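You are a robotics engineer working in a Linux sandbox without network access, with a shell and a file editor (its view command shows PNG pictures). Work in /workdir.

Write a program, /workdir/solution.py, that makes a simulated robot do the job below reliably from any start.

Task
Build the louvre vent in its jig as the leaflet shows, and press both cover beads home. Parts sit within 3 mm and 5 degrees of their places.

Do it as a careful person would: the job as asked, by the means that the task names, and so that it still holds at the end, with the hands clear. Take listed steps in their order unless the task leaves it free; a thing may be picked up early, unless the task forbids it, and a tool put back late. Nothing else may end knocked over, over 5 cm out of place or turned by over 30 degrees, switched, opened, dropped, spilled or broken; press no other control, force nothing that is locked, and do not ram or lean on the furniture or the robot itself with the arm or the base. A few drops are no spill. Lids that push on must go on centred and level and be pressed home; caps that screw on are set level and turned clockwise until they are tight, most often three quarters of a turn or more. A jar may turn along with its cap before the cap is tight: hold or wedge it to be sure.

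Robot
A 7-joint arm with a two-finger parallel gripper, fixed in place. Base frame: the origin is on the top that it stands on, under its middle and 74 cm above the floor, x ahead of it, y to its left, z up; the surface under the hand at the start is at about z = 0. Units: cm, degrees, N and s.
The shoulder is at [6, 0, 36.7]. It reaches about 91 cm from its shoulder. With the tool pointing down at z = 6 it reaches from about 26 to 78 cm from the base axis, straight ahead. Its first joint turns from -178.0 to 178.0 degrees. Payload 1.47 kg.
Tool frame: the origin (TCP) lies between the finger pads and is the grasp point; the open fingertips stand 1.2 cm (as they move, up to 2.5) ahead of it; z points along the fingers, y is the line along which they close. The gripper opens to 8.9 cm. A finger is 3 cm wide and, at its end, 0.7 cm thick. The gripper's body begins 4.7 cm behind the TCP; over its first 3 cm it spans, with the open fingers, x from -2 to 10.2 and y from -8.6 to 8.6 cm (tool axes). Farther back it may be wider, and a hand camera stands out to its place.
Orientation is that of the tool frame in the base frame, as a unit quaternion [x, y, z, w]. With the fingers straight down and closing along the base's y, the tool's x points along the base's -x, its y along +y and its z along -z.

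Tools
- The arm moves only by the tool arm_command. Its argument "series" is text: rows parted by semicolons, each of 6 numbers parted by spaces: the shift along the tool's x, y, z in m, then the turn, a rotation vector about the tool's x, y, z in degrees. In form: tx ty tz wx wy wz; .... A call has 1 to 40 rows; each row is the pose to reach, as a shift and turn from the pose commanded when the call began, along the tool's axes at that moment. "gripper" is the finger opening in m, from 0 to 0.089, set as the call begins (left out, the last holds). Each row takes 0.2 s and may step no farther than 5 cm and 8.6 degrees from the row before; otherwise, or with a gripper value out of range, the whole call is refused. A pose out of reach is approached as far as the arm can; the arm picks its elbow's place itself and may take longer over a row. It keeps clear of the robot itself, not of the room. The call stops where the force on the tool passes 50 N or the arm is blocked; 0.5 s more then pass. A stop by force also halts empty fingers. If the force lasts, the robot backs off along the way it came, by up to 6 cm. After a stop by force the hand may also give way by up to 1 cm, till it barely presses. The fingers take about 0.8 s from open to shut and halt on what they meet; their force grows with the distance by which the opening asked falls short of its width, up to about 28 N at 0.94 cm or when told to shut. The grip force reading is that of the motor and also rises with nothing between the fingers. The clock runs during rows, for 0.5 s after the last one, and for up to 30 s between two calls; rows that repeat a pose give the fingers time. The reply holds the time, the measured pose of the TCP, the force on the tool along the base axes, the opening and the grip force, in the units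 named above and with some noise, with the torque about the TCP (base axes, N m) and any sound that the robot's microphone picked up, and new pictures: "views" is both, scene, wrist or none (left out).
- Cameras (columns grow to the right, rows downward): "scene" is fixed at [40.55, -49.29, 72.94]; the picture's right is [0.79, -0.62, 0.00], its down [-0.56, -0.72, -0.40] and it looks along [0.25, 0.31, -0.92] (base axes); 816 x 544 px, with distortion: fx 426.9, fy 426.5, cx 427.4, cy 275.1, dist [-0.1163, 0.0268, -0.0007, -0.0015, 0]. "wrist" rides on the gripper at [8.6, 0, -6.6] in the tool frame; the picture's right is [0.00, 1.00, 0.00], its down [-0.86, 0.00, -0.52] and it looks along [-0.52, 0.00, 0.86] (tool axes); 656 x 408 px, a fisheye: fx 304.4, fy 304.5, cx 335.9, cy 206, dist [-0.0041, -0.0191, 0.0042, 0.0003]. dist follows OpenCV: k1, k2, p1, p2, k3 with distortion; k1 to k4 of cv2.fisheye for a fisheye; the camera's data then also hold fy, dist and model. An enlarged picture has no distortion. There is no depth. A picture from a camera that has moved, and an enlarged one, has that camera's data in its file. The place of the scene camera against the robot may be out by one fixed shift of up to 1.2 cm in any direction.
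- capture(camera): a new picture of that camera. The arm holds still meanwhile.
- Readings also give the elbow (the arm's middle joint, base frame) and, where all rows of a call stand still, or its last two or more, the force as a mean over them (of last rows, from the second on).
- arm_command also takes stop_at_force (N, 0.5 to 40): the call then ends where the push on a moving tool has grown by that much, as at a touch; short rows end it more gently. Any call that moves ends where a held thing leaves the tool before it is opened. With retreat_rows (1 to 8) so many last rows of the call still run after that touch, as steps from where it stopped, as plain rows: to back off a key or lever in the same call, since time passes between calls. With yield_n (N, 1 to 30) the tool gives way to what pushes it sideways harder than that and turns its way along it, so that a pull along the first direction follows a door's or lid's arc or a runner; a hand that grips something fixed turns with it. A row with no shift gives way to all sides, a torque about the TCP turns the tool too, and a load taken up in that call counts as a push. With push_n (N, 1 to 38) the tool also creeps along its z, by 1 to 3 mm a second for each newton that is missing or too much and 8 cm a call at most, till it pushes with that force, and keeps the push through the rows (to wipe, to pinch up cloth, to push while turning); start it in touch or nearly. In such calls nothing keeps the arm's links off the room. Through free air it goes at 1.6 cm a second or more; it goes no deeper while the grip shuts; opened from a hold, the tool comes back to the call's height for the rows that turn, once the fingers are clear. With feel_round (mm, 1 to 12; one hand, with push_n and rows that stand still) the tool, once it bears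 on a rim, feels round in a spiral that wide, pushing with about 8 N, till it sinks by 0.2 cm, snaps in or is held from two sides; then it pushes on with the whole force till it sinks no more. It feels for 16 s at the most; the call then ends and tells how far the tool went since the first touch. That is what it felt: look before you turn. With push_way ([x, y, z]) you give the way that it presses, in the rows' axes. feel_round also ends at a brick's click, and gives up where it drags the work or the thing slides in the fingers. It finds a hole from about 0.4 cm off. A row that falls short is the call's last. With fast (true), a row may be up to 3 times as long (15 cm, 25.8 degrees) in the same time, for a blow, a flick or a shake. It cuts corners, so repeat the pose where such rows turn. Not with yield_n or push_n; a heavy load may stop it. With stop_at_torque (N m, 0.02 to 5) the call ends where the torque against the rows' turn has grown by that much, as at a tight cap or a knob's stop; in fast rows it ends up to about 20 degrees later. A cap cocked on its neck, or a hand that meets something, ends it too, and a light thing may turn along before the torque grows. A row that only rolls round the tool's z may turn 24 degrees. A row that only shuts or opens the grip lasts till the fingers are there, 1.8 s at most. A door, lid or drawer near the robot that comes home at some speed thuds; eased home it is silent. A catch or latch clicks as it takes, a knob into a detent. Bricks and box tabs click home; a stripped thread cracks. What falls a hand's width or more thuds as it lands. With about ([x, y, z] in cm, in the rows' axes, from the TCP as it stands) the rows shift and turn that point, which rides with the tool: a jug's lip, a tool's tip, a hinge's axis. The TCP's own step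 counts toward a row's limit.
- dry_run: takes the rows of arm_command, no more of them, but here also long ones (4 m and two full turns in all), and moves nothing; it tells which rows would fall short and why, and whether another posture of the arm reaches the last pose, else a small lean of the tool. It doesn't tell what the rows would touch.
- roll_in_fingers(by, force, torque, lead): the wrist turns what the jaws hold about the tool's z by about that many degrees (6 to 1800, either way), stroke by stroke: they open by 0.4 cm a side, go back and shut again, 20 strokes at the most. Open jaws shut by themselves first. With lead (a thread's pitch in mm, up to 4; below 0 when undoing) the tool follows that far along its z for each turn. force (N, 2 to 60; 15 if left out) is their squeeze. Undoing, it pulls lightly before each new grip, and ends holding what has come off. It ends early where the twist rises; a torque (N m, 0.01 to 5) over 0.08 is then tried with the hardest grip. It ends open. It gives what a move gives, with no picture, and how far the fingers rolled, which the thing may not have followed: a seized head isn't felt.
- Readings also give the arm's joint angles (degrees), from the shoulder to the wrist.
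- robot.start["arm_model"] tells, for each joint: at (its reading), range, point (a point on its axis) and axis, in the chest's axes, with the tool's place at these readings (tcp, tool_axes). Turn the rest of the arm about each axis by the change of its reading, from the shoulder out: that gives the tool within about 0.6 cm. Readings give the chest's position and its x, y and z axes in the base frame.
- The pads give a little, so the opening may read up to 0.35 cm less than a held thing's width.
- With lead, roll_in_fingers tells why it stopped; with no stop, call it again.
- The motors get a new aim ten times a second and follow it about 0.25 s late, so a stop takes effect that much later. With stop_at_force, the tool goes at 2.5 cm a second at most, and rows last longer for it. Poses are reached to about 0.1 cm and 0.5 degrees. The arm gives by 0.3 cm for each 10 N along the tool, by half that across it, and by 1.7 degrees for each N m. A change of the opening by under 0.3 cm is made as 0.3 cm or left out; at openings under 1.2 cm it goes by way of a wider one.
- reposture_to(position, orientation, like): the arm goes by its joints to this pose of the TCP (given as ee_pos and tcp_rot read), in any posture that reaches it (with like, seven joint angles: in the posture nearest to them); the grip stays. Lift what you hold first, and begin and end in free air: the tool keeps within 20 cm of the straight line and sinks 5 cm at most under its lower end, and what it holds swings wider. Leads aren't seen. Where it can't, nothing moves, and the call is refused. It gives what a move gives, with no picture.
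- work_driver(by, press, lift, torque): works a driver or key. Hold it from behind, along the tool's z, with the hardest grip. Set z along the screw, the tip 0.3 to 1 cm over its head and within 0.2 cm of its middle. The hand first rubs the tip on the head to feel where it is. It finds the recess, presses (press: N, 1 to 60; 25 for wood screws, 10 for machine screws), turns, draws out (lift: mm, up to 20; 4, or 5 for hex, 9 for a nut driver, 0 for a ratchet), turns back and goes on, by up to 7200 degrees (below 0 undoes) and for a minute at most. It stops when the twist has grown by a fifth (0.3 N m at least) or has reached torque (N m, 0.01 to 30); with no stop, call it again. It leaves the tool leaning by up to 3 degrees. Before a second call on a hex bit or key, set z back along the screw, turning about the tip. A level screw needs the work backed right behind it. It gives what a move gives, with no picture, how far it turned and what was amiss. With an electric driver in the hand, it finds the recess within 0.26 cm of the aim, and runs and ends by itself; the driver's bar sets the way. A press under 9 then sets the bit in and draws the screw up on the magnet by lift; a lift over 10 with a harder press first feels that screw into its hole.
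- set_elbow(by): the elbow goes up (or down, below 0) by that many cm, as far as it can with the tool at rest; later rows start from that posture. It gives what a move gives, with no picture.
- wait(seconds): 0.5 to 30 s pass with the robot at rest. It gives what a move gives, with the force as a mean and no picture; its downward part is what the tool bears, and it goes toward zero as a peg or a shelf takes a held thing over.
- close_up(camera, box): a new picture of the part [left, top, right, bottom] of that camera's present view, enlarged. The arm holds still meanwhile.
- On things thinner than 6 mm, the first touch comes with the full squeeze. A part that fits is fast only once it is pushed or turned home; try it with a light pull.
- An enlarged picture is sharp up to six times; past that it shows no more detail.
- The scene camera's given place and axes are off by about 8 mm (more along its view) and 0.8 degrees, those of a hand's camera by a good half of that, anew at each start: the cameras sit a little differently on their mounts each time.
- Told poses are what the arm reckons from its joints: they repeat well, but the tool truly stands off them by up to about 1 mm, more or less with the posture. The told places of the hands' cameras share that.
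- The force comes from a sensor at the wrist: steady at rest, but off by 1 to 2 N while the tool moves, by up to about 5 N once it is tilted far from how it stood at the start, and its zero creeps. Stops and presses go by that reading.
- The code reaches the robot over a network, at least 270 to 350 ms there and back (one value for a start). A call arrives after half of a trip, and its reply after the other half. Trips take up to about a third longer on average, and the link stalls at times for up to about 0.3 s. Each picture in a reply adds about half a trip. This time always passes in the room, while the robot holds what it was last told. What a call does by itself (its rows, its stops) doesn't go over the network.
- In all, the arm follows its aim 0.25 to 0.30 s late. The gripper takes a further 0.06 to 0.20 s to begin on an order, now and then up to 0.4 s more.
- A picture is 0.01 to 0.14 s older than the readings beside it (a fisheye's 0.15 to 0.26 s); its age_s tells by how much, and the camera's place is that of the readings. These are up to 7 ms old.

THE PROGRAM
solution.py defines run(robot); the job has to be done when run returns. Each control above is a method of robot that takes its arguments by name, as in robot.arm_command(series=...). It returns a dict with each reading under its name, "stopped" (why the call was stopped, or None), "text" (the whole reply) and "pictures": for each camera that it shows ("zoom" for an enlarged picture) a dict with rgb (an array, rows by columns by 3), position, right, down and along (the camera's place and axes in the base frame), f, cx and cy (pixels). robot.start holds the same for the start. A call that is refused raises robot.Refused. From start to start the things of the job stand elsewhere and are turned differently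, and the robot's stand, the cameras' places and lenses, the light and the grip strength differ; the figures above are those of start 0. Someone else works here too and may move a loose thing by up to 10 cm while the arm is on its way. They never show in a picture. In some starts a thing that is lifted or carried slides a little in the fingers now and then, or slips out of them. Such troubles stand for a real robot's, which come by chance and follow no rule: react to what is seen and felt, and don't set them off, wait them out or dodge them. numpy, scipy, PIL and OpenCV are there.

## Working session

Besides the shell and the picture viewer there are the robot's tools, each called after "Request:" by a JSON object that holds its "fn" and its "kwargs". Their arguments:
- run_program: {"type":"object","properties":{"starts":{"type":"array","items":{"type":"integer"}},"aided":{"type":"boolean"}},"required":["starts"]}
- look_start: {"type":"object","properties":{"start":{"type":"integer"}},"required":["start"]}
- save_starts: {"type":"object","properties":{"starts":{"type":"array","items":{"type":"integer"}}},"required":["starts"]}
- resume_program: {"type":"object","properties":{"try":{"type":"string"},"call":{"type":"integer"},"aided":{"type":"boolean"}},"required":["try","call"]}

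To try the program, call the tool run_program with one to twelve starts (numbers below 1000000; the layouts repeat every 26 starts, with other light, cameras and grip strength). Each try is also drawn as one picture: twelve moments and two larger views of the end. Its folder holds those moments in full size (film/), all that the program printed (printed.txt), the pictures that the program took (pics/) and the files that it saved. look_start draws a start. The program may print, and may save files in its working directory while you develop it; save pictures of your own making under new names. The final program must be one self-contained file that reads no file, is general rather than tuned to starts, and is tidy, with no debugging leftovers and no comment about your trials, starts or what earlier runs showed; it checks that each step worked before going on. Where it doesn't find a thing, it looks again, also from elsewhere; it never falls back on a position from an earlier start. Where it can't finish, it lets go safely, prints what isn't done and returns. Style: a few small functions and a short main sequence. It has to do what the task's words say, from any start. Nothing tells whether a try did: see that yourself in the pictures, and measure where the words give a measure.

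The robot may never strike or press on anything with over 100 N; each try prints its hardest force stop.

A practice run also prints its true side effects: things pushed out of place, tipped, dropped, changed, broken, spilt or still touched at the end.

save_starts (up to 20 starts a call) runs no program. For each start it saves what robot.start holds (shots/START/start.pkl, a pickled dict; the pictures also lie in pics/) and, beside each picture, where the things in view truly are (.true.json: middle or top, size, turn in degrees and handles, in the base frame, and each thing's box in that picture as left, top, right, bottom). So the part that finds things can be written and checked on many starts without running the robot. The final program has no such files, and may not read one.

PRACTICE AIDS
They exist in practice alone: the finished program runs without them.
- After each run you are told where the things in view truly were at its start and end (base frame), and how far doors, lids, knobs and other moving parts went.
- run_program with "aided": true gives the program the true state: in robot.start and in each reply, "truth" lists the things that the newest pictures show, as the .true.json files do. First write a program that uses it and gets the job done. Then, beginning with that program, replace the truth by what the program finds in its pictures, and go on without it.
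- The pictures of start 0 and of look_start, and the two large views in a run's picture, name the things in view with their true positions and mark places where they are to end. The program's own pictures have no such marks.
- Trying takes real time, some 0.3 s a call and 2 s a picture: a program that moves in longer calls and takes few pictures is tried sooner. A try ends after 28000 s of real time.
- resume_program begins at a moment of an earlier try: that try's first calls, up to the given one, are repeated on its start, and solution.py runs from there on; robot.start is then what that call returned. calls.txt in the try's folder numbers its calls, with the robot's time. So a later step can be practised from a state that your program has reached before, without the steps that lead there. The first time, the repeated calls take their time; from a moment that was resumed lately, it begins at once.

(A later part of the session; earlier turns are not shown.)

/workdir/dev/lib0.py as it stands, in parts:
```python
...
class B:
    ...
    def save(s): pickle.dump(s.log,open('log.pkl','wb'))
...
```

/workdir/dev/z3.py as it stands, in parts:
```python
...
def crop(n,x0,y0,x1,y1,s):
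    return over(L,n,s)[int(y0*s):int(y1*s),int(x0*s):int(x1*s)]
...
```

Request:
{"fn": "run_program", "kwargs": {"starts": [158,159,160,161,162,163,164,165,166,167,168,169], "aided": false}}

```text
start 158: the program ran to its end; ended at 1124 s after 591 calls; force stops 0; side effects: none; picture: runs/039_start158/film.png
truly, at the start (base frame, cm): louvre slat middle [41.9, 14.7, 2.5], turned -45.0 degrees; louvre slat middle [44.4, 12.2, 2.5], turned -45.0 degrees; louvre slat middle [46.8, 9.7, 2.5], turned -45.0 degrees; louvre slat middle [49.3, 7.3, 2.5], turned -45.0 degrees; louvre slat middle [51.8, 4.8, 2.5], turned -45.0 degrees; louvre slat middle [54.3, 2.3, 2.5], turned -45.0 degrees; louvre side middle [4.7, 36.0, 2.0], turned 43.0 degrees; louvre end middle [29.4, -18.7, 2.0], turned 7.0 degrees; louvre side middle [-9.0, 66.3, 2.0], turned -137.0 degrees; louvre end middle [66.5, 3.6, 2.0], turned -22.0 degrees; cover bead middle [2.6, 54.0, 1.2], turned 45.0 degrees; cover bead middle [-1.2, 57.8, 1.2], turned 45.0 degrees; leaflet middle [36.1, 44.3, 13.3], turned -45.0 degrees
truly, at the end (base frame, cm): louvre slat middle [28.5, 21.1, 3.0], turned -45.0 degrees; louvre slat middle [26.3, 23.3, 3.0], turned 135.0 degrees; louvre slat middle [24.1, 25.4, 3.0], turned 135.0 degrees; louvre slat middle [21.9, 27.6, 3.0], turned 135.0 degrees; louvre slat middle [19.7, 29.8, 3.0], turned 135.0 degrees; louvre slat middle [17.5, 32.0, 3.0], turned 135.0 degrees; louvre side middle [17.9, 21.5, 2.8], turned -45.0 degrees; louvre end middle [15.1, 34.5, 2.8], turned 135.0 degrees; louvre side middle [28.0, 31.6, 2.8], turned -45.0 degrees; louvre end middle [30.9, 18.6, 2.8], turned -45.0 degrees; cover bead middle [28.0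, 31.6, 4.9], turned 135.0 degrees; cover bead middle [17.9, 21.5, 4.9], turned -45.0 degrees; leaflet middle [36.1, 44.3, 13.3], turned -45.0 degrees
Mishap with a part (end): the picture does not show it clearly in the fingers.
Mishap with a part (bead): the hand was stopped (stopped in row 7: the held thing left the tool; the commanded pose is now the measured one).
Mishap with a part (bead): the hand was stopped (stopped in row 7: the held thing left the tool; the commanded pose is now the measured one).
The vent is built and both beads have snapped home.

start 159: the program ran to its end; ended at 912 s after 465 calls; force stops 0; side effects: none; picture: runs/039_start159/film.png
truly, at the start (base frame, cm): louvre slat middle [41.9, 7.6, 2.5], turned -45.0 degrees; louvre slat middle [44.4, 5.1, 2.5], turned -45.0 degrees; louvre slat middle [46.8, 2.7, 2.5], turned -45.0 degrees; louvre slat middle [49.3, 0.2, 2.5], turned -45.0 degrees; louvre slat middle [51.8, -2.3, 2.5], turned -45.0 degrees; louvre slat middle [54.3, -4.8, 2.5], turned -45.0 degrees; louvre side middle [5.5, 29.7, 2.0], turned 58.0 degrees; louvre end middle [41.6, -17.5, 2.0], turned 113.0 degrees; louvre side middle [-2.6, 35.0, 2.0], turned 58.0 degrees; louvre end middle [27.5, -0.9, 2.0], turned -47.0 degrees; cover bead middle [-8.2, 42.4, 1.1], turned 36.0 degrees; cover bead middle [-13.3, 48.0, 0.9], turned -134.0 degrees; leaflet middle [37.0, 38.3, 13.3], turned -45.0 degrees
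truly, at the end (base frame, cm): louvre slat middle [28.5, 14.0, 3.0], turned 135.0 degrees; louvre slat middle [26.3, 16.1, 3.0], turned 135.0 degrees; louvre slat middle [24.1, 18.3, 3.0], turned -45.0 degrees; louvre slat middle [21.9, 20.5, 3.0], turned -45.0 degrees; louvre slat middle [19.8, 22.7, 3.0], turned -45.0 degrees; louvre slat middle [17.5, 24.9, 3.0], turned -45.0 degrees; louvre side middle [18.0, 14.4, 2.8], turned -45.0 degrees; louvre end middle [31.0, 11.5, 2.8], turned 135.0 degrees; louvre side middle [28.0, 24.5, 2.8], turned -45.0 degrees; louvre end middle [15.1, 27.4, 2.8], turned -45.0 degrees; cover bead middle [18.0, 14.4, 4.9], turned -45.0 degrees; cover bead middle [28.0, 24.5, 4.9], turned -45.0 degrees; leaflet middle [37.0, 38.3, 13.3], turned -45.0 degrees
The vent is built and both beads have snapped home.

start 160: the program ran to its end; ended at 1043 s after 553 calls; force stops 0; side effects: none; picture: runs/039_start160/film.png
truly, at the start (base frame, cm): louvre slat middle [41.9, 14.7, 2.5], turned -45.0 degrees; louvre slat middle [44.4, 12.2, 2.5], turned -45.0 degrees; louvre slat middle [46.8, 9.7, 2.5], turned -45.0 degrees; louvre slat middle [49.3, 7.3, 2.5], turned -45.0 degrees; louvre slat middle [51.8, 4.8, 2.5], turned -45.0 degrees; louvre slat middle [54.3, 2.3, 2.5], turned -45.0 degrees; louvre side middle [1.9, 34.0, 2.0], turned 58.0 degrees; louvre end middle [34.3, -15.6, 2.0], turned -2.0 degrees; louvre side middle [2.1, 43.8, 2.0], turned 45.0 degrees; louvre end middle [65.4, -1.5, 2.0], turned -131.0 degrees; cover bead middle [6.3, 58.1, 1.1], turned 57.0 degrees; cover bead middle [-8.5, 57.1, 1.1], turned -124.0 degrees
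truly, at the end (base frame, cm): louvre slat middle [28.5, 21.1, 3.0], turned -45.0 degrees; louvre slat middle [26.3, 23.2, 3.0], turned -45.0 degrees; louvre slat middle [24.1, 25.5, 3.0], turned -45.0 degrees; louvre slat middle [21.9, 27.6, 3.0], turned -45.0 degrees; louvre slat middle [19.7, 29.8, 3.0], turned -45.0 degrees; louvre slat middle [17.5, 32.0, 3.0], turned -45.0 degrees; louvre side middle [17.9, 21.5, 2.8], turned -45.0 degrees; louvre end middle [15.1, 34.5, 2.8], turned 135.0 degrees; louvre side middle [28.0, 31.5, 2.8], turned -45.0 degrees; louvre end middle [30.9, 18.6, 2.8], turned -45.0 degrees; cover bead middle [28.0, 31.5, 4.9], turned -45.0 degrees; cover bead middle [17.9, 21.5, 4.9], turned -45.0 degrees; leaflet middle [37.7, 45.5, 13.3], turned -45.0 degrees
The vent is built and both beads have snapped home.

start 161: the program ran to its end; ended at 964 s after 482 calls; force stops 0; side effects: none; picture: runs/039_start161/film.png
truly, at the start (base frame, cm): louvre slat middle [40.0, -29.3, 2.5], turned -90.0 degrees; louvre slat middle [40.0, -32.8, 2.5], turned -90.0 degrees; louvre slat middle [40.0, -36.3, 2.5], turned -90.0 degrees; louvre slat middle [40.0, -39.8, 2.5], turned -90.0 degrees; louvre slat middle [40.0, -43.3, 2.5], turned -90.0 degrees; louvre slat middle [40.0, -46.8, 2.5], turned -90.0 degrees; louvre side middle [31.8, 11.7, 2.0], turned -2.0 degrees; louvre end middle [26.1, -38.3, 2.0], turned -175.0 degrees; louvre side middle [38.6, 20.7, 2.0], turned -176.0 degrees; louvre end middle [18.4, -29.7, 2.0], turned 16.0 degrees; cover bead middle [40.0, 26.3, 1.2], turned 0.0 degrees; cover bead middle [41.1, 39.6, 1.0], turned -145.0 degrees; leaflet middle [58.7, -4.5, 13.3], turned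 -90.0 degrees
truly, at the end (base frame, cm): louvre slat middle [35.0, -15.3, 3.0], turned -90.0 degrees; louvre slat middle [35.0, -12.2, 3.0], turned 90.0 degrees; louvre slat middle [35.0, -9.1, 3.0], turned 90.0 degrees; louvre slat middle [35.1, -6.0, 3.0], turned 90.0 degrees; louvre slat middle [35.0, -2.9, 3.0], turned -90.0 degrees; louvre slat middle [35.0, 0.2, 3.0], turned -90.0 degrees; louvre side middle [27.9, -7.5, 2.8], turned -90.0 degrees; louvre end middle [35.0, 3.7, 2.8], turned -90.0 degrees; louvre side middle [42.1, -7.5, 2.8], turned -90.0 degrees; louvre end middle [35.0, -18.7, 2.8], turned 90.0 degrees; cover bead middle [42.1, -7.5, 4.9], turned -90.0 degrees; cover bead middle [27.9, -7.5, 4.9], turned 90.0 degrees; leaflet middle [58.7, -4.5, 13.3], turned -90.0 degrees
The vent is built and both beads have snapped home.

start 162: the program ran to its end; ended at 923 s after 472 calls; force stops 0; side effects: none; picture: runs/039_start162/film.png
truly, at the start (base frame, cm): louvre slat middle [40.0, -24.3, 2.5], turned -90.0 degrees; louvre slat middle [40.0, -27.8, 2.5], turned -90.0 degrees; louvre slat middle [40.0, -31.3, 2.5], turned -90.0 degrees; louvre slat middle [40.0, -34.8, 2.5], turned -90.0 degrees; louvre slat middle [40.0, -38.3, 2.5], turned -90.0 degrees; louvre slat middle [40.0, -41.8, 2.5], turned -90.0 degrees; louvre side middle [29.0, 17.1, 2.0], turned -7.0 degrees; louvre end middle [12.3, -27.9, 2.0], turned -123.0 degrees; louvre side middle [31.8, 23.7, 2.0], turned 176.0 degrees; louvre end middle [16.9, -45.5, 2.0], turned 101.0 degrees; cover bead middle [40.0, 31.3, 1.2], turned 0.0 degrees; cover bead middle [29.2, 47.3, 0.9], turned -27.0 degrees
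truly, at the end (base frame, cm): louvre slat middle [35.0, -10.3, 3.0], turned -90.0 degrees; louvre slat middle [35.0, -7.2, 3.0], turned -90.0 degrees; louvre slat middle [35.0, -4.1, 3.0], turned 90.0 degrees; louvre slat middle [35.0, -1.0, 3.0], turned 90.0 degrees; louvre slat middle [35.0, 2.1, 3.0], turned 90.0 degrees; louvre slat middle [35.0, 5.2, 3.0], turned 90.0 degrees; louvre side middle [27.9, -2.5, 2.8], turned -90.0 degrees; louvre end middle [35.0, 8.7, 2.8], turned -90.0 degrees; louvre side middle [42.1, -2.5, 2.8], turned -90.0 degrees; louvre end middle [35.0, -13.7, 2.8], turned 90.0 degrees; cover bead middle [42.1, -2.5, 4.9], turned -90.0 degrees; cover bead middle [27.9, -2.5, 4.9], turned -90.0 degrees; leaflet middle [58.5, 3.3, 13.3], turned -90.0 degrees
The vent is built and both beads have snapped home.

start 163: the program ran to its end; ended at 1151 s after 560 calls; force stops 0; side effects: none; picture: runs/039_start163/film.png
truly, at the start (base frame, cm): louvre slat middle [40.0, -39.3, 2.5], turned -90.0 degrees; louvre slat middle [40.0, -42.8, 2.5], turned -90.0 degrees; louvre slat middle [40.0, -46.3, 2.5], turned -90.0 degrees; louvre slat middle [40.0, -49.8, 2.5], turned -90.0 degrees; louvre slat middle [40.0, -53.3, 2.5], turned -90.0 degrees; louvre slat middle [40.0, -56.8, 2.5], turned -90.0 degrees; louvre side middle [27.2, 2.7, 2.0], turned -7.0 degrees; louvre end middle [22.4, -31.7, 2.0], turned -165.0 degrees; louvre side middle [22.1, 10.6, 2.0], turned -8.0 degrees; louvre end middle [28.6, -52.8, 2.0], turned -10.0 degrees; cover bead middle [29.1, 30.0, 0.9], turned 2.0 degrees; cover bead middle [40.0, 21.7, 1.2], turned 0.0 degrees; leaflet middle [57.2, -13.5, 13.3], turned -89.0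 degrees
truly, at the end (base frame, cm): louvre slat middle [35.0, -25.3, 3.0], turned 90.0 degrees; louvre slat middle [35.0, -22.2, 3.0], turned 90.0 degrees; louvre slat middle [35.0, -19.1, 3.0], turned 90.0 degrees; louvre slat middle [35.0, -16.0, 3.0], turned -90.0 degrees; louvre slat middle [35.0, -12.9, 3.0], turned 90.0 degrees; louvre slat middle [35.0, -9.8, 3.0], turned 90.0 degrees; louvre side middle [27.9, -17.5, 2.8], turned -90.0 degrees; louvre end middle [35.0, -6.3, 2.8], turned -90.0 degrees; louvre side middle [42.1, -17.5, 2.8], turned -90.0 degrees; louvre end middle [35.0, -28.7, 2.8], turned -90.0 degrees; cover bead middle [42.1, -17.5, 4.9], turned -90.0 degrees; cover bead middle [27.9, -17.5, 4.9], turned -90.0 degrees; leaflet middle [57.2, -13.5, 13.3], turned -89.0 degrees
Mishap with a part (side): the fingers did not close on it.
Mishap with a part (side): the hand was stopped (stopped in row 8: the held thing left the tool; the commanded pose is now the measured one).
Mishap with a part (slat): the hand was stopped (stopped in row 8: the held thing left the tool; the commanded pose is now the measured one).
The vent is built and both beads have snapped home.

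start 164: the program ran to its end; ended at 1187 s after 608 calls; force stops 0; side effects: none; picture: runs/039_start164/film.png
truly, at the start (base frame, cm): louvre slat middle [35.0, -34.3, 2.5], turned -90.0 degrees; louvre slat middle [35.0, -37.8, 2.5], turned -90.0 degrees; louvre slat middle [35.0, -41.3, 2.5], turned -90.0 degrees; louvre slat middle [35.0, -44.8, 2.5], turned -90.0 degrees; louvre slat middle [35.0, -48.3, 2.5], turned -90.0 degrees; louvre slat middle [35.0, -51.8, 2.5], turned -90.0 degrees; louvre side middle [25.6, 6.9, 2.0], turned -12.0 degrees; louvre end middle [19.7, -33.7, 2.0], turned 27.0 degrees; louvre side middle [21.3, 14.2, 2.0], turned 3.0 degrees; louvre end middle [32.2, -60.3, 2.0], turned -79.0 degrees; cover bead middle [35.0, 21.3, 1.2], turned 0.0 degrees; cover bead middle [31.0, 30.4, 1.1], turned -173.0 degrees
truly, at the end (base frame, cm): louvre slat middle [30.1, -20.3, 3.0], turned -90.0 degrees; louvre slat middle [30.1, -17.2, 3.0], turned -90.0 degrees; louvre slat middle [30.0, -14.1, 3.0], turned -90.0 degrees; louvre slat middle [30.1, -11.0, 3.0], turned -90.0 degrees; louvre slat middle [30.1, -7.9, 3.0], turned 90.0 degrees; louvre slat middle [30.1, -4.8, 3.0], turned -90.0 degrees; louvre side middle [22.9, -12.5, 2.8], turned -90.0 degrees; louvre end middle [30.0, -1.3, 2.8], turned 90.0 degrees; louvre side middle [37.1, -12.5, 2.8], turned -90.0 degrees; louvre end middle [30.0, -23.7, 2.8], turned -90.0 degrees; cover bead middle [37.1, -12.5, 4.9], turned 90.0 degrees; cover bead middle [22.9, -12.5, 4.9], turned 90.0 degrees; leaflet middle [52.9, -9.1, 13.3], turned -88.0 degrees
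Mishap with a part (slat): the hand was stopped (stopped in row 6: the held thing left the tool; the commanded pose is now the measured one).
Mishap with a part (bead): the arm was stopped on its way (the held thing left the tool; the commanded pose is now the measured one).
The vent is built and both beads have snapped home.

start 165: the program ran to its end; ended at 1391 s after 734 calls; force stops 0; side effects: none; picture: runs/039_start165/film.png
truly, at the start (base frame, cm): louvre slat middle [40.0, -19.3, 2.5], turned -90.0 degrees; louvre slat middle [40.0, -22.8, 2.5], turned -90.0 degrees; louvre slat middle [40.0, -26.3, 2.5], turned -90.0 degrees; louvre slat middle [40.0, -29.8, 2.5], turned -90.0 degrees; louvre slat middle [40.0, -33.3, 2.5], turned -90.0 degrees; louvre slat middle [40.0, -36.8, 2.5], turned -90.0 degrees; louvre side middle [28.4, 22.5, 2.0], turned -176.0 degrees; louvre end middle [20.2, 2.4, 2.0], turned -150.0 degrees; louvre side middle [26.5, 29.6, 2.0], turned 9.0 degrees; louvre end middle [12.9, -20.2, 2.0], turned 141.0 degrees; cover bead middle [40.0, 36.3, 1.2], turned 0.0 degrees; cover bead middle [37.1, 48.8, 1.0], turned -134.0 degrees
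truly, at the end (base frame, cm): louvre slat middle [35.0, -5.3, 3.0], turned 90.0 degrees; louvre slat middle [35.0, -2.2, 3.0], turned -90.0 degrees; louvre slat middle [35.0, 0.9, 3.0], turned -90.0 degrees; louvre slat middle [35.1, 4.0, 3.0], turned 90.0 degrees; louvre slat middle [35.0, 7.1, 3.0], turned -90.0 degrees; louvre slat middle [35.0, 10.2, 3.0], turned -90.0 degrees; louvre side middle [27.9, 2.5, 2.8], turned -90.0 degrees; louvre end middle [35.0, 13.7, 2.8], turned -90.0 degrees; louvre side middle [42.1, 2.5, 2.8], turned -90.0 degrees; louvre end middle [35.0, -8.7, 2.8], turned -90.0 degrees; cover bead middle [42.1, 2.5, 4.9], turned 90.0 degrees; cover bead middle [27.9, 2.5, 4.9], turned 90.0 degrees; leaflet middle [58.7, 5.5, 13.3], turned -90.0 degrees
Mishap with a part (side): the hand was stopped (stopped in row 8: the held thing left the tool; the commanded pose is now the measured one).
Mishap with a part (side): the fingers met something on their way down.
Mishap with a part (end): the hand was stopped (stopped in row 8: the held thing left the tool; the commanded pose is now the measured one).
Mishap with a part (slat): the hand was stopped (stopped in row 5: the held thing left the tool; the commanded pose is now the measured one).
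Mishap with a part (slat): the hand was stopped (stopped in row 8: the held thing left the tool; the commanded pose is now the measured one).
Mishap with a part (slat): the arm was stopped on its way (the held thing left the tool; the commanded pose is now the measured one).
Mishap with a part (slat): the hand was stopped (stopped in row 8: the held thing left the tool; the commanded pose is now the measured one).
The vent is built and both beads have snapped home.

start 166: the program ran to its end; ended at 1021 s after 542 calls; force stops 0; side effects: none; picture: runs/039_start166/film.png
truly, at the start (base frame, cm): louvre slat middle [35.0, -24.3, 2.5], turned -90.0 degrees; louvre slat middle [35.0, -27.8, 2.5], turned -90.0 degrees; louvre slat middle [35.0, -31.3, 2.5], turned -90.0 degrees; louvre slat middle [35.0, -34.8, 2.5], turned -90.0 degrees; louvre slat middle [35.0, -38.3, 2.5], turned -90.0 degrees; louvre slat middle [35.0, -41.8, 2.5], turned -90.0 degrees; louvre side middle [25.7, 17.9, 2.0], turned -4.0 degrees; louvre end middle [15.6, -39.5, 2.0], turned -69.0 degrees; louvre side middle [19.7, 23.5, 2.0], turned -2.0 degrees; louvre end middle [19.7, -18.9, 2.0], turned 78.0 degrees; cover bead middle [29.8, 30.5, 1.1], turned 10.0 degrees; cover bead middle [48.0, 47.3, 0.9], turned 147.0 degrees; leaflet middle [51.7, 1.9, 13.3], turned -91.0 degrees
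truly, at the end (base frame, cm): louvre slat middle [30.0, -10.3, 3.0], turned 90.0 degrees; louvre slat middle [30.0, -7.2, 3.0], turned 90.0 degrees; louvre slat middle [30.0, -4.1, 3.0], turned -90.0 degrees; louvre slat middle [30.1, -1.0, 3.0], turned 90.0 degrees; louvre slat middle [30.1, 2.1, 3.0], turned -90.0 degrees; louvre slat middle [30.0, 5.2, 3.0], turned -90.0 degrees; louvre side middle [22.9, -2.5, 2.8], turned -90.0 degrees; louvre end middle [30.0, -13.7, 2.8], turned 90.0 degrees; louvre side middle [37.1, -2.5, 2.8], turned -90.0 degrees; louvre end middle [30.0, 8.7, 2.8], turned 90.0 degrees; cover bead middle [22.9, -2.5, 4.9], turned 90.0 degrees; cover bead middle [37.1, -2.5, 4.9], turned -90.0 degrees; leaflet middle [51.7, 1.9, 13.3], turned -91.0 degrees
Mishap with a part (side): the fingers did not close on it.
The vent is built and both beads have snapped home.

start 167: the program ran to its end; ended at 1102 s after 568 calls; force stops 0; side effects: none; picture: runs/039_start167/film.png
truly, at the start (base frame, cm): louvre slat middle [40.0, -34.3, 2.5], turned -90.0 degrees; louvre slat middle [40.0, -37.8, 2.5], turned -90.0 degrees; louvre slat middle [40.0, -41.3, 2.5], turned -90.0 degrees; louvre slat middle [40.0, -44.8, 2.5], turned -90.0 degrees; louvre slat middle [40.0, -48.3, 2.5], turned -90.0 degrees; louvre slat middle [40.0, -51.8, 2.5], turned -90.0 degrees; louvre side middle [31.8, 9.4, 2.0], turned -1.0 degrees; louvre end middle [17.3, -26.5, 2.0], turned -57.0 degrees; louvre side middle [31.0, 13.4, 2.0], turned 0.0 degrees; louvre end middle [16.4, -50.5, 2.0], turned -173.0 degrees; cover bead middle [41.0, 26.1, 1.2], turned 174.0 degrees; cover bead middle [34.1, 17.7, 1.1], turned -5.0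 degrees; leaflet middle [57.3, -6.5, 13.3], turned -88.0 degrees
truly, at the end (base frame, cm): louvre slat middle [35.0, -20.3, 3.0], turned 90.0 degrees; louvre slat middle [35.0, -17.2, 3.0], turned 90.0 degrees; louvre slat middle [35.0, -14.1, 3.0], turned -90.0 degrees; louvre slat middle [35.0, -11.0, 3.0], turned -90.0 degrees; louvre slat middle [35.0, -7.9, 3.0], turned -90.0 degrees; louvre slat middle [35.0, -4.8, 3.0], turned 90.0 degrees; louvre side middle [27.9, -12.5, 2.8], turned -90.0 degrees; louvre end middle [35.0, -1.3, 2.8], turned 90.0 degrees; louvre side middle [42.1, -12.5, 2.8], turned -90.0 degrees; louvre end middle [35.0, -23.7, 2.8], turned -90.0 degrees; cover bead middle [42.1, -12.5, 4.9], turned 90.0 degrees; cover bead middle [27.9, -12.5, 4.9], turned 90.0 degrees; leaflet middle [57.3, -6.5, 13.3], turned -88.0 degrees
Mishap with a part (side): the fingers met something on their way down.
Mishap with a part (slat): the hand was stopped (stopped in row 8: the held thing left the tool; the commanded pose is now the measured one).
The vent is built and both beads have snapped home.

start 168: the program ran to its end; ended at 1029 s after 524 calls; force stops 0; side effects: none; picture: runs/039_start168/film.png
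truly, at the start (base frame, cm): louvre slat middle [63.1, -6.5, 2.5], turned -45.0 degrees; louvre slat middle [65.6, -9.0, 2.5], turned -45.0 degrees; louvre slat middle [68.1, -11.5, 2.5], turned -45.0 degrees; louvre slat middle [70.5, -14.0, 2.5], turned -45.0 degrees; louvre slat middle [73.0, -16.4, 2.5], turned -45.0 degrees; louvre slat middle [75.5, -18.9, 2.5], turned -45.0 degrees; louvre side middle [26.2, 11.8, 2.0], turned 51.0 degrees; louvre end middle [48.4, -13.8, 2.0], turned -92.0 degrees; louvre side middle [22.1, 16.7, 2.0], turned 40.0 degrees; louvre end middle [63.2, -26.0, 2.0], turned -110.0 degrees; cover bead middle [23.8, 32.7, 1.2], turned 45.0 degrees; cover bead middle [14.5, 41.4, 1.0], turned 80.0 degrees; leaflet middle [55.9, 24.2, 13.3], turned -45.0 degrees
truly, at the end (base frame, cm): louvre slat middle [49.7, -0.2, 3.0], turned -45.0 degrees; louvre slat middle [47.5, 2.0, 3.0], turned 135.0 degrees; louvre slat middle [45.4, 4.2, 3.0], turned 135.0 degrees; louvre slat middle [43.2, 6.4, 3.0], turned 135.0 degrees; louvre slat middle [40.9, 8.6, 3.0], turned 135.0 degrees; louvre slat middle [38.7, 10.7, 3.0], turned -45.0 degrees; louvre side middle [39.2, 0.3, 2.8], turned -45.0 degrees; louvre end middle [36.3, 13.2, 2.8], turned -45.0 degrees; louvre side middle [49.2, 10.3, 2.8], turned -45.0 degrees; louvre end middle [52.1, -2.6, 2.8], turned -45.0 degrees; cover bead middle [49.2, 10.3, 4.9], turned 135.0 degrees; cover bead middle [39.2, 0.3, 4.9], turned -45.0 degrees; leaflet middle [55.9, 24.2, 13.3], turned -45.0 degrees
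Mishap with a part (side): the fingers met something on their way down.
Mishap with a part (slat): the hand was stopped (stopped in row 5: the held thing left the tool; the commanded pose is now the measured one).
Mishap with a part (bead): the hand was stopped (stopped in row 8: the held thing left the tool; the commanded pose is now the measured one).
The vent is built and both beads have snapped home.

start 169: the program ran to its end; ended at 1257 s after 631 calls; force stops 0; side effects: none; picture: runs/039_start169/film.png
truly, at the start (base frame, cm): louvre slat middle [40.0, -29.3, 2.5], turned -90.0 degrees; louvre slat middle [40.0, -32.8, 2.5], turned -90.0 degrees; louvre slat middle [40.0, -36.3, 2.5], turned -90.0 degrees; louvre slat middle [40.0, -39.8, 2.5], turned -90.0 degrees; louvre slat middle [40.0, -43.3, 2.5], turned -90.0 degrees; louvre slat middle [40.0, -46.8, 2.5], turned -90.0 degrees; louvre side middle [23.5, 9.1, 2.0], turned 11.0 degrees; louvre end middle [3.5, -26.1, 2.0], turned -101.0 degrees; louvre side middle [27.1, 19.0, 2.0], turned -4.0 degrees; louvre end middle [15.9, -36.5, 2.0], turned -167.0 degrees; cover bead middle [40.0, 26.3, 1.2], turned 0.0 degrees; cover bead middle [34.2, 37.4, 0.9], turned -176.0 degrees; leaflet middle [57.6, -0.4, 13.3], turned -87.0 degrees
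truly, at the end (base frame, cm): louvre slat middle [35.0, -15.3, 3.0], turned -90.0 degrees; louvre slat middle [35.0, -12.2, 3.0], turned -90.0 degrees; louvre slat middle [34.9, -9.1, 3.0], turned -90.0 degrees; louvre slat middle [35.1, -6.0, 3.0], turned -90.0 degrees; louvre slat middle [35.0, -2.9, 3.0], turned 90.0 degrees; louvre slat middle [34.9, 0.2, 3.0], turned 90.0 degrees; louvre side middle [27.9, -7.5, 2.8], turned -90.0 degrees; louvre end middle [35.0, 3.7, 2.8], turned -90.0 degrees; louvre side middle [42.1, -7.5, 2.8], turned -90.0 degrees; louvre end middle [35.0, -18.7, 2.8], turned -90.0 degrees; cover bead middle [42.1, -7.5, 4.9], turned -90.0 degrees; cover bead middle [27.9, -7.5, 4.9], turned -90.0 degrees; leaflet middle [57.6, -0.4, 13.3], turned -87.0 degrees
Mishap with a part (side): the hand was stopped (stopped in row 4: the held thing left the tool; the commanded pose is now the measured one).
Mishap with a part (slat): the hand was stopped (stopped in row 8: the held thing left the tool; the commanded pose is now the measured one).
Mishap with a part (bead): it is not where it was.
Mishap with a part (bead): it is not where it was.
The vent is built and both beads have snapped home.
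```

View /workdir/runs/039_start165/film.png

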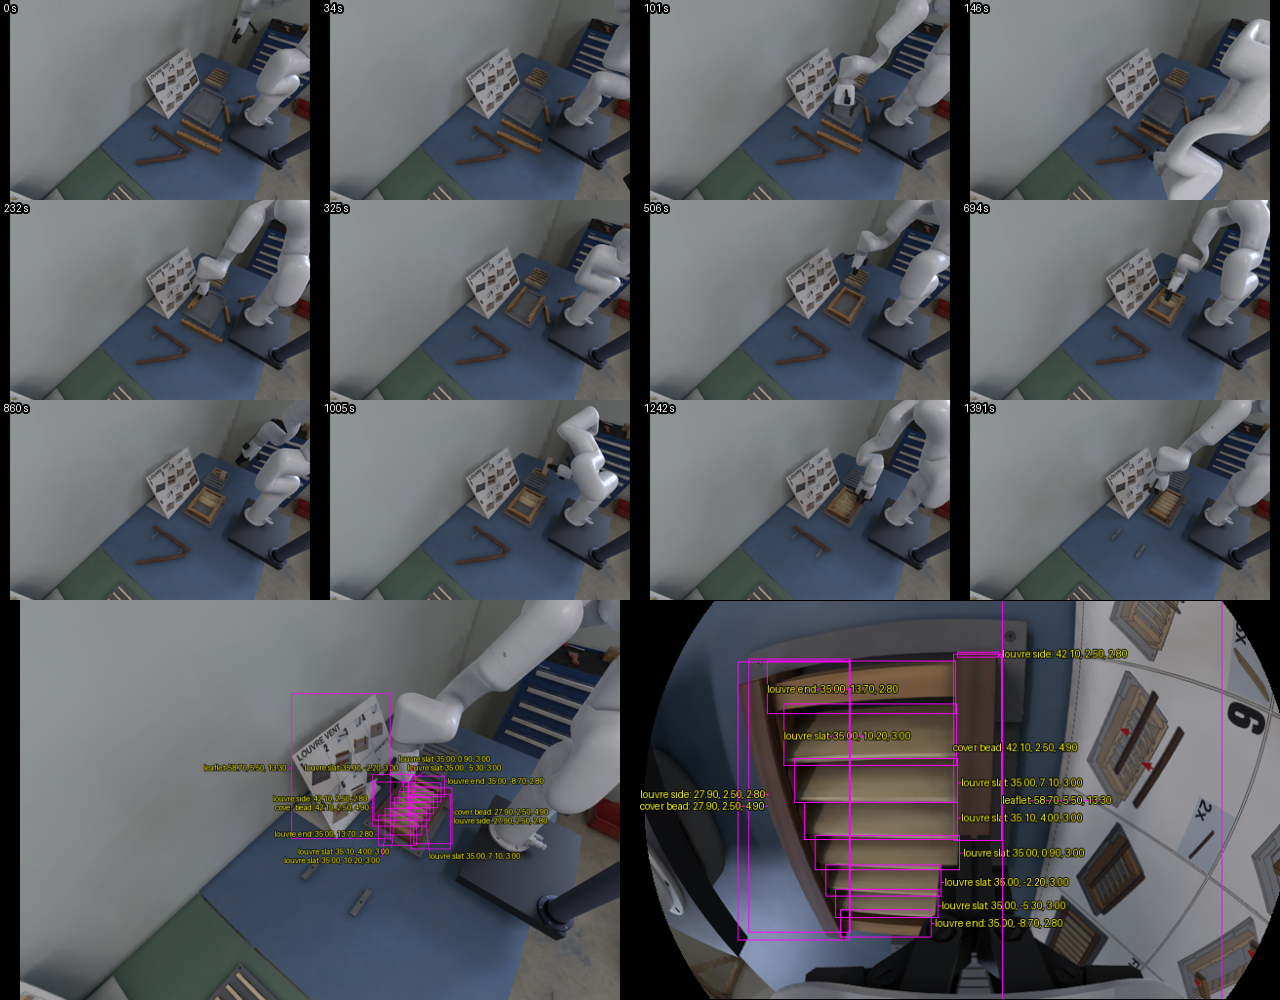

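```bash
cd /workdir && md5sum solution.py && ls runs/039_start165 runs/039_start165/film && for d in runs/039_start*; do echo "$d slips=$(grep -c 'left the tool' $d/printed.txt) met=$(grep -c 'met something' $d/printed.txt) missed=$(grep -c 'did not close' $d/printed.txt) other=$(grep Mishap $d/printed.txt | grep -vc 'left the tool\|met something\|did not close')"; done; head -c 1500 runs/039_start165/calls.txt; grep -il thud runs/039_start*/*.txt
```

```text
112c2acd5c0a9ee0930a22fed66b6ddd  solution.py
runs/039_start165:
calls.txt
film
film.png
pics
printed.txt
solution.py

runs/039_start165/film:
00_0s.png
01_34s.png
02_101s.png
03_146s.png
04_232s.png
05_325s.png
06_506s.png
07_694s.png
08_860s.png
09_1005s.png
10_1242s.png
11_1391s.png
runs/039_start158 slips=2 met=0 missed=0 other=1
runs/039_start159 slips=0 met=0 missed=0 other=0
runs/039_start160 slips=0 met=0 missed=0 other=0
runs/039_start161 slips=0 met=0 missed=0 other=0
runs/039_start162 slips=0 met=0 missed=0 other=0
runs/039_start163 slips=2 met=0 missed=1 other=0
runs/039_start164 slips=2 met=0 missed=0 other=0
runs/039_start165 slips=6 met=1 missed=0 other=0
runs/039_start166 slips=0 met=0 missed=1 other=0
runs/039_start167 slips=1 met=1 missed=0 other=0
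runs/039_start168 slips=2 met=1 missed=0 other=0
runs/039_start169 slips=2 met=0 missed=0 other=2
1 2.2 s reposture_to
2 4.5 s reposture_to
3 5.8 s wait
4 6.1 s close_up
5 7.8 s reposture_to
6 9.1 s wait
7 9.3 s close_up
8 11.2 s reposture_to
9 12.8 s reposture_to
10 14.1 s wait
11 14.4 s close_up
12 17.0 s reposture_to
13 18.2 s wait
14 18.5 s close_up
15 20.2 s reposture_to
16 21.5 s wait
17 21.8 s close_up
18 23.5 s reposture_to
19 24.8 s wait
20 25.1 s close_up
21 27.6 s reposture_to
22 28.9 s wait
23 29.1 s close_up
24 30.9 s reposture_to
25 32.1 s wait
26 32.4 s close_up
27 34.3 s reposture_to
28 35.5 s wait
29 35.8 s close_up
30 48.3 s reposture_to
31 51.1 s reposture_to
32 53.1 s reposture_to
33 54.4 s wait
34 54.7 s close_up
35 59.8 s reposture_to
36 63.8 s reposture_to
37 65.0 s wait
38 65.3 s close_up
39 67.2 s reposture_to
40 68.5 s wait
41 68.7 s close_up
42 71.6 s reposture_to
43 74.1 s reposture_to
44 75.4 s wait
45 75.7 s close_up
46 78.6 s reposture_to
47 81.2 s reposture_to
48 82.5 s wait
49 82.8 s close_up
50 96.0 s wait
51 97.8 s arm_command
52 100.1 s reposture_to
53 101.4 s wait
54 101.7 s close_up
55 104.1 s reposture_to
56 106.3 s reposture_to
57 107.5 s wait
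58 107.8 s close_up
59 113.8 s arm_command
60 116.5 s reposture_to
61 117.7 s wait
62 118.0 s close_up
63 122.8 s arm_command
64 124.6 s arm_command
65 127.1 s arm_command
66 128.4 s wait
67 129.8 s arm_command
68 132.9 s reposture_to
69 134.2 s wait
70 134.5 s close_up
71 137.0 s reposture_to
72 138.4 s reposture_to
73 139.7 s wait
74 140.0 s close_up
75 146.2 s arm_command
76 150.0 s repostu
```

```bash
cd /workdir && python3 - <<'E'
import glob
from PIL import Image, ImageDraw
ds=sorted(glob.glob('runs/039_start*'))
W,H=450,300
m=Image.new('RGB',(W*4,H*3))
for i,d in enumerate(ds):
    im=Image.open(d+'/film.png').convert('RGB')
    c=im.crop((640,600,1280,1000)).resize((W,H),Image.LANCZOS)
    ImageDraw.Draw(c).text((4,4),d[-3:],fill=(255,255,255))
    m.paste(c,((i%4)*W,(i//4)*H))
m.save('dev/final_ends_039.png')
E
```

```text
(no output)
```

View /workdir/dev/final_ends_039.png

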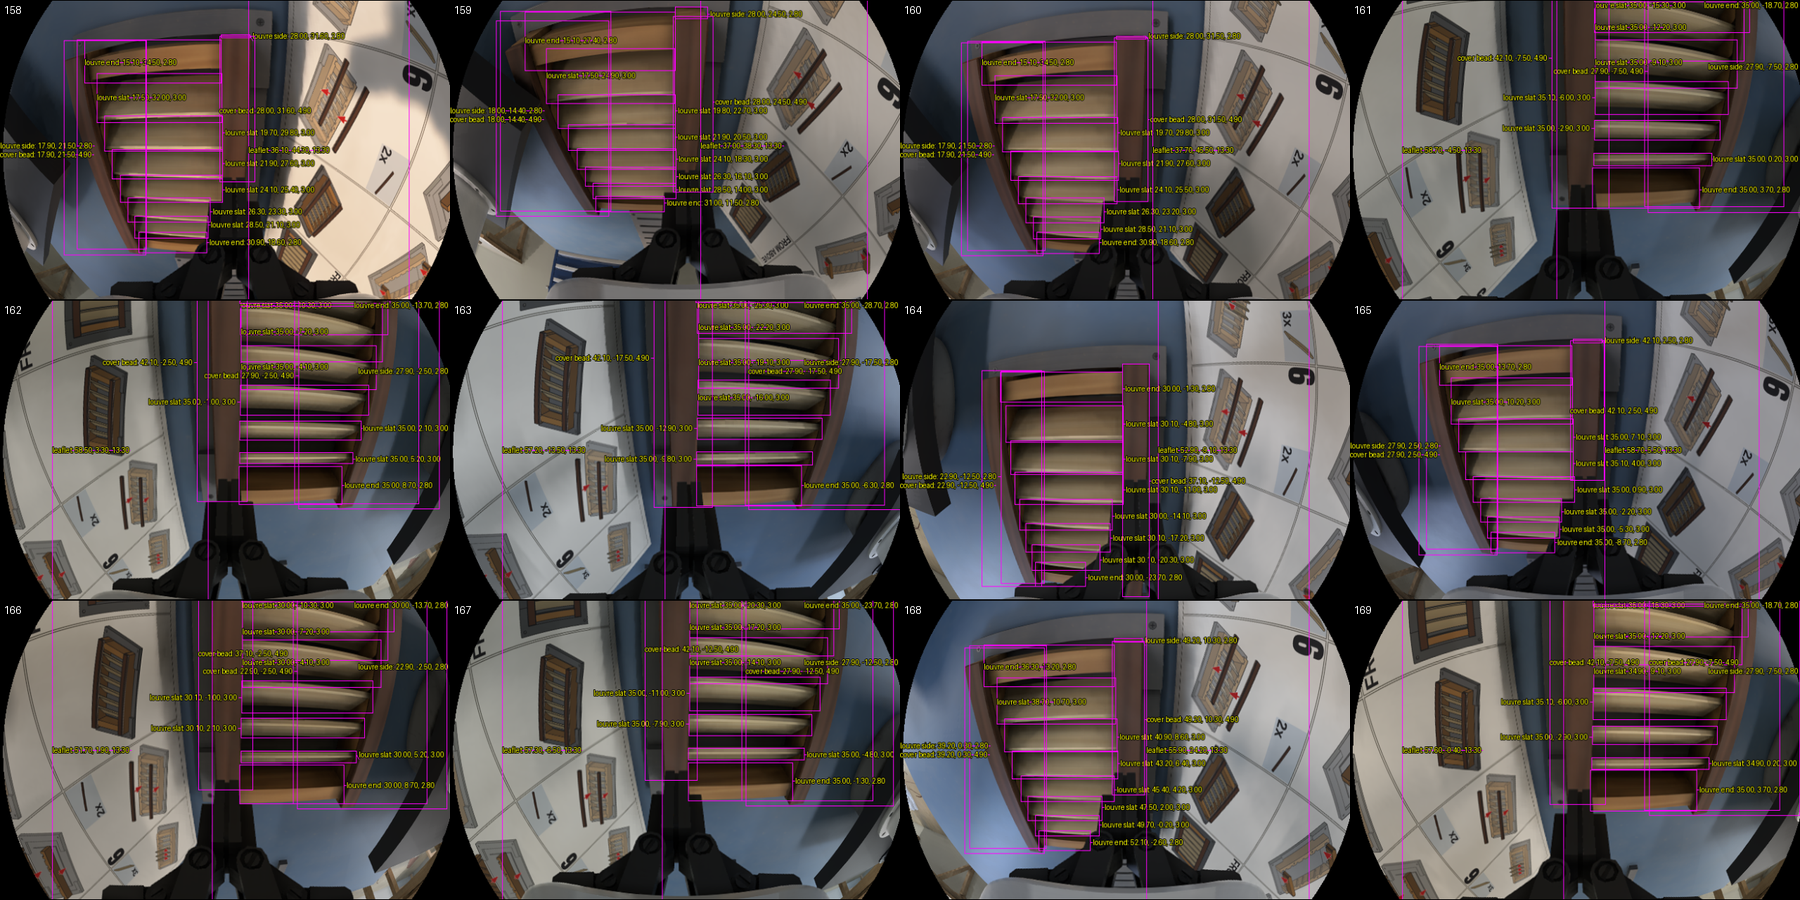

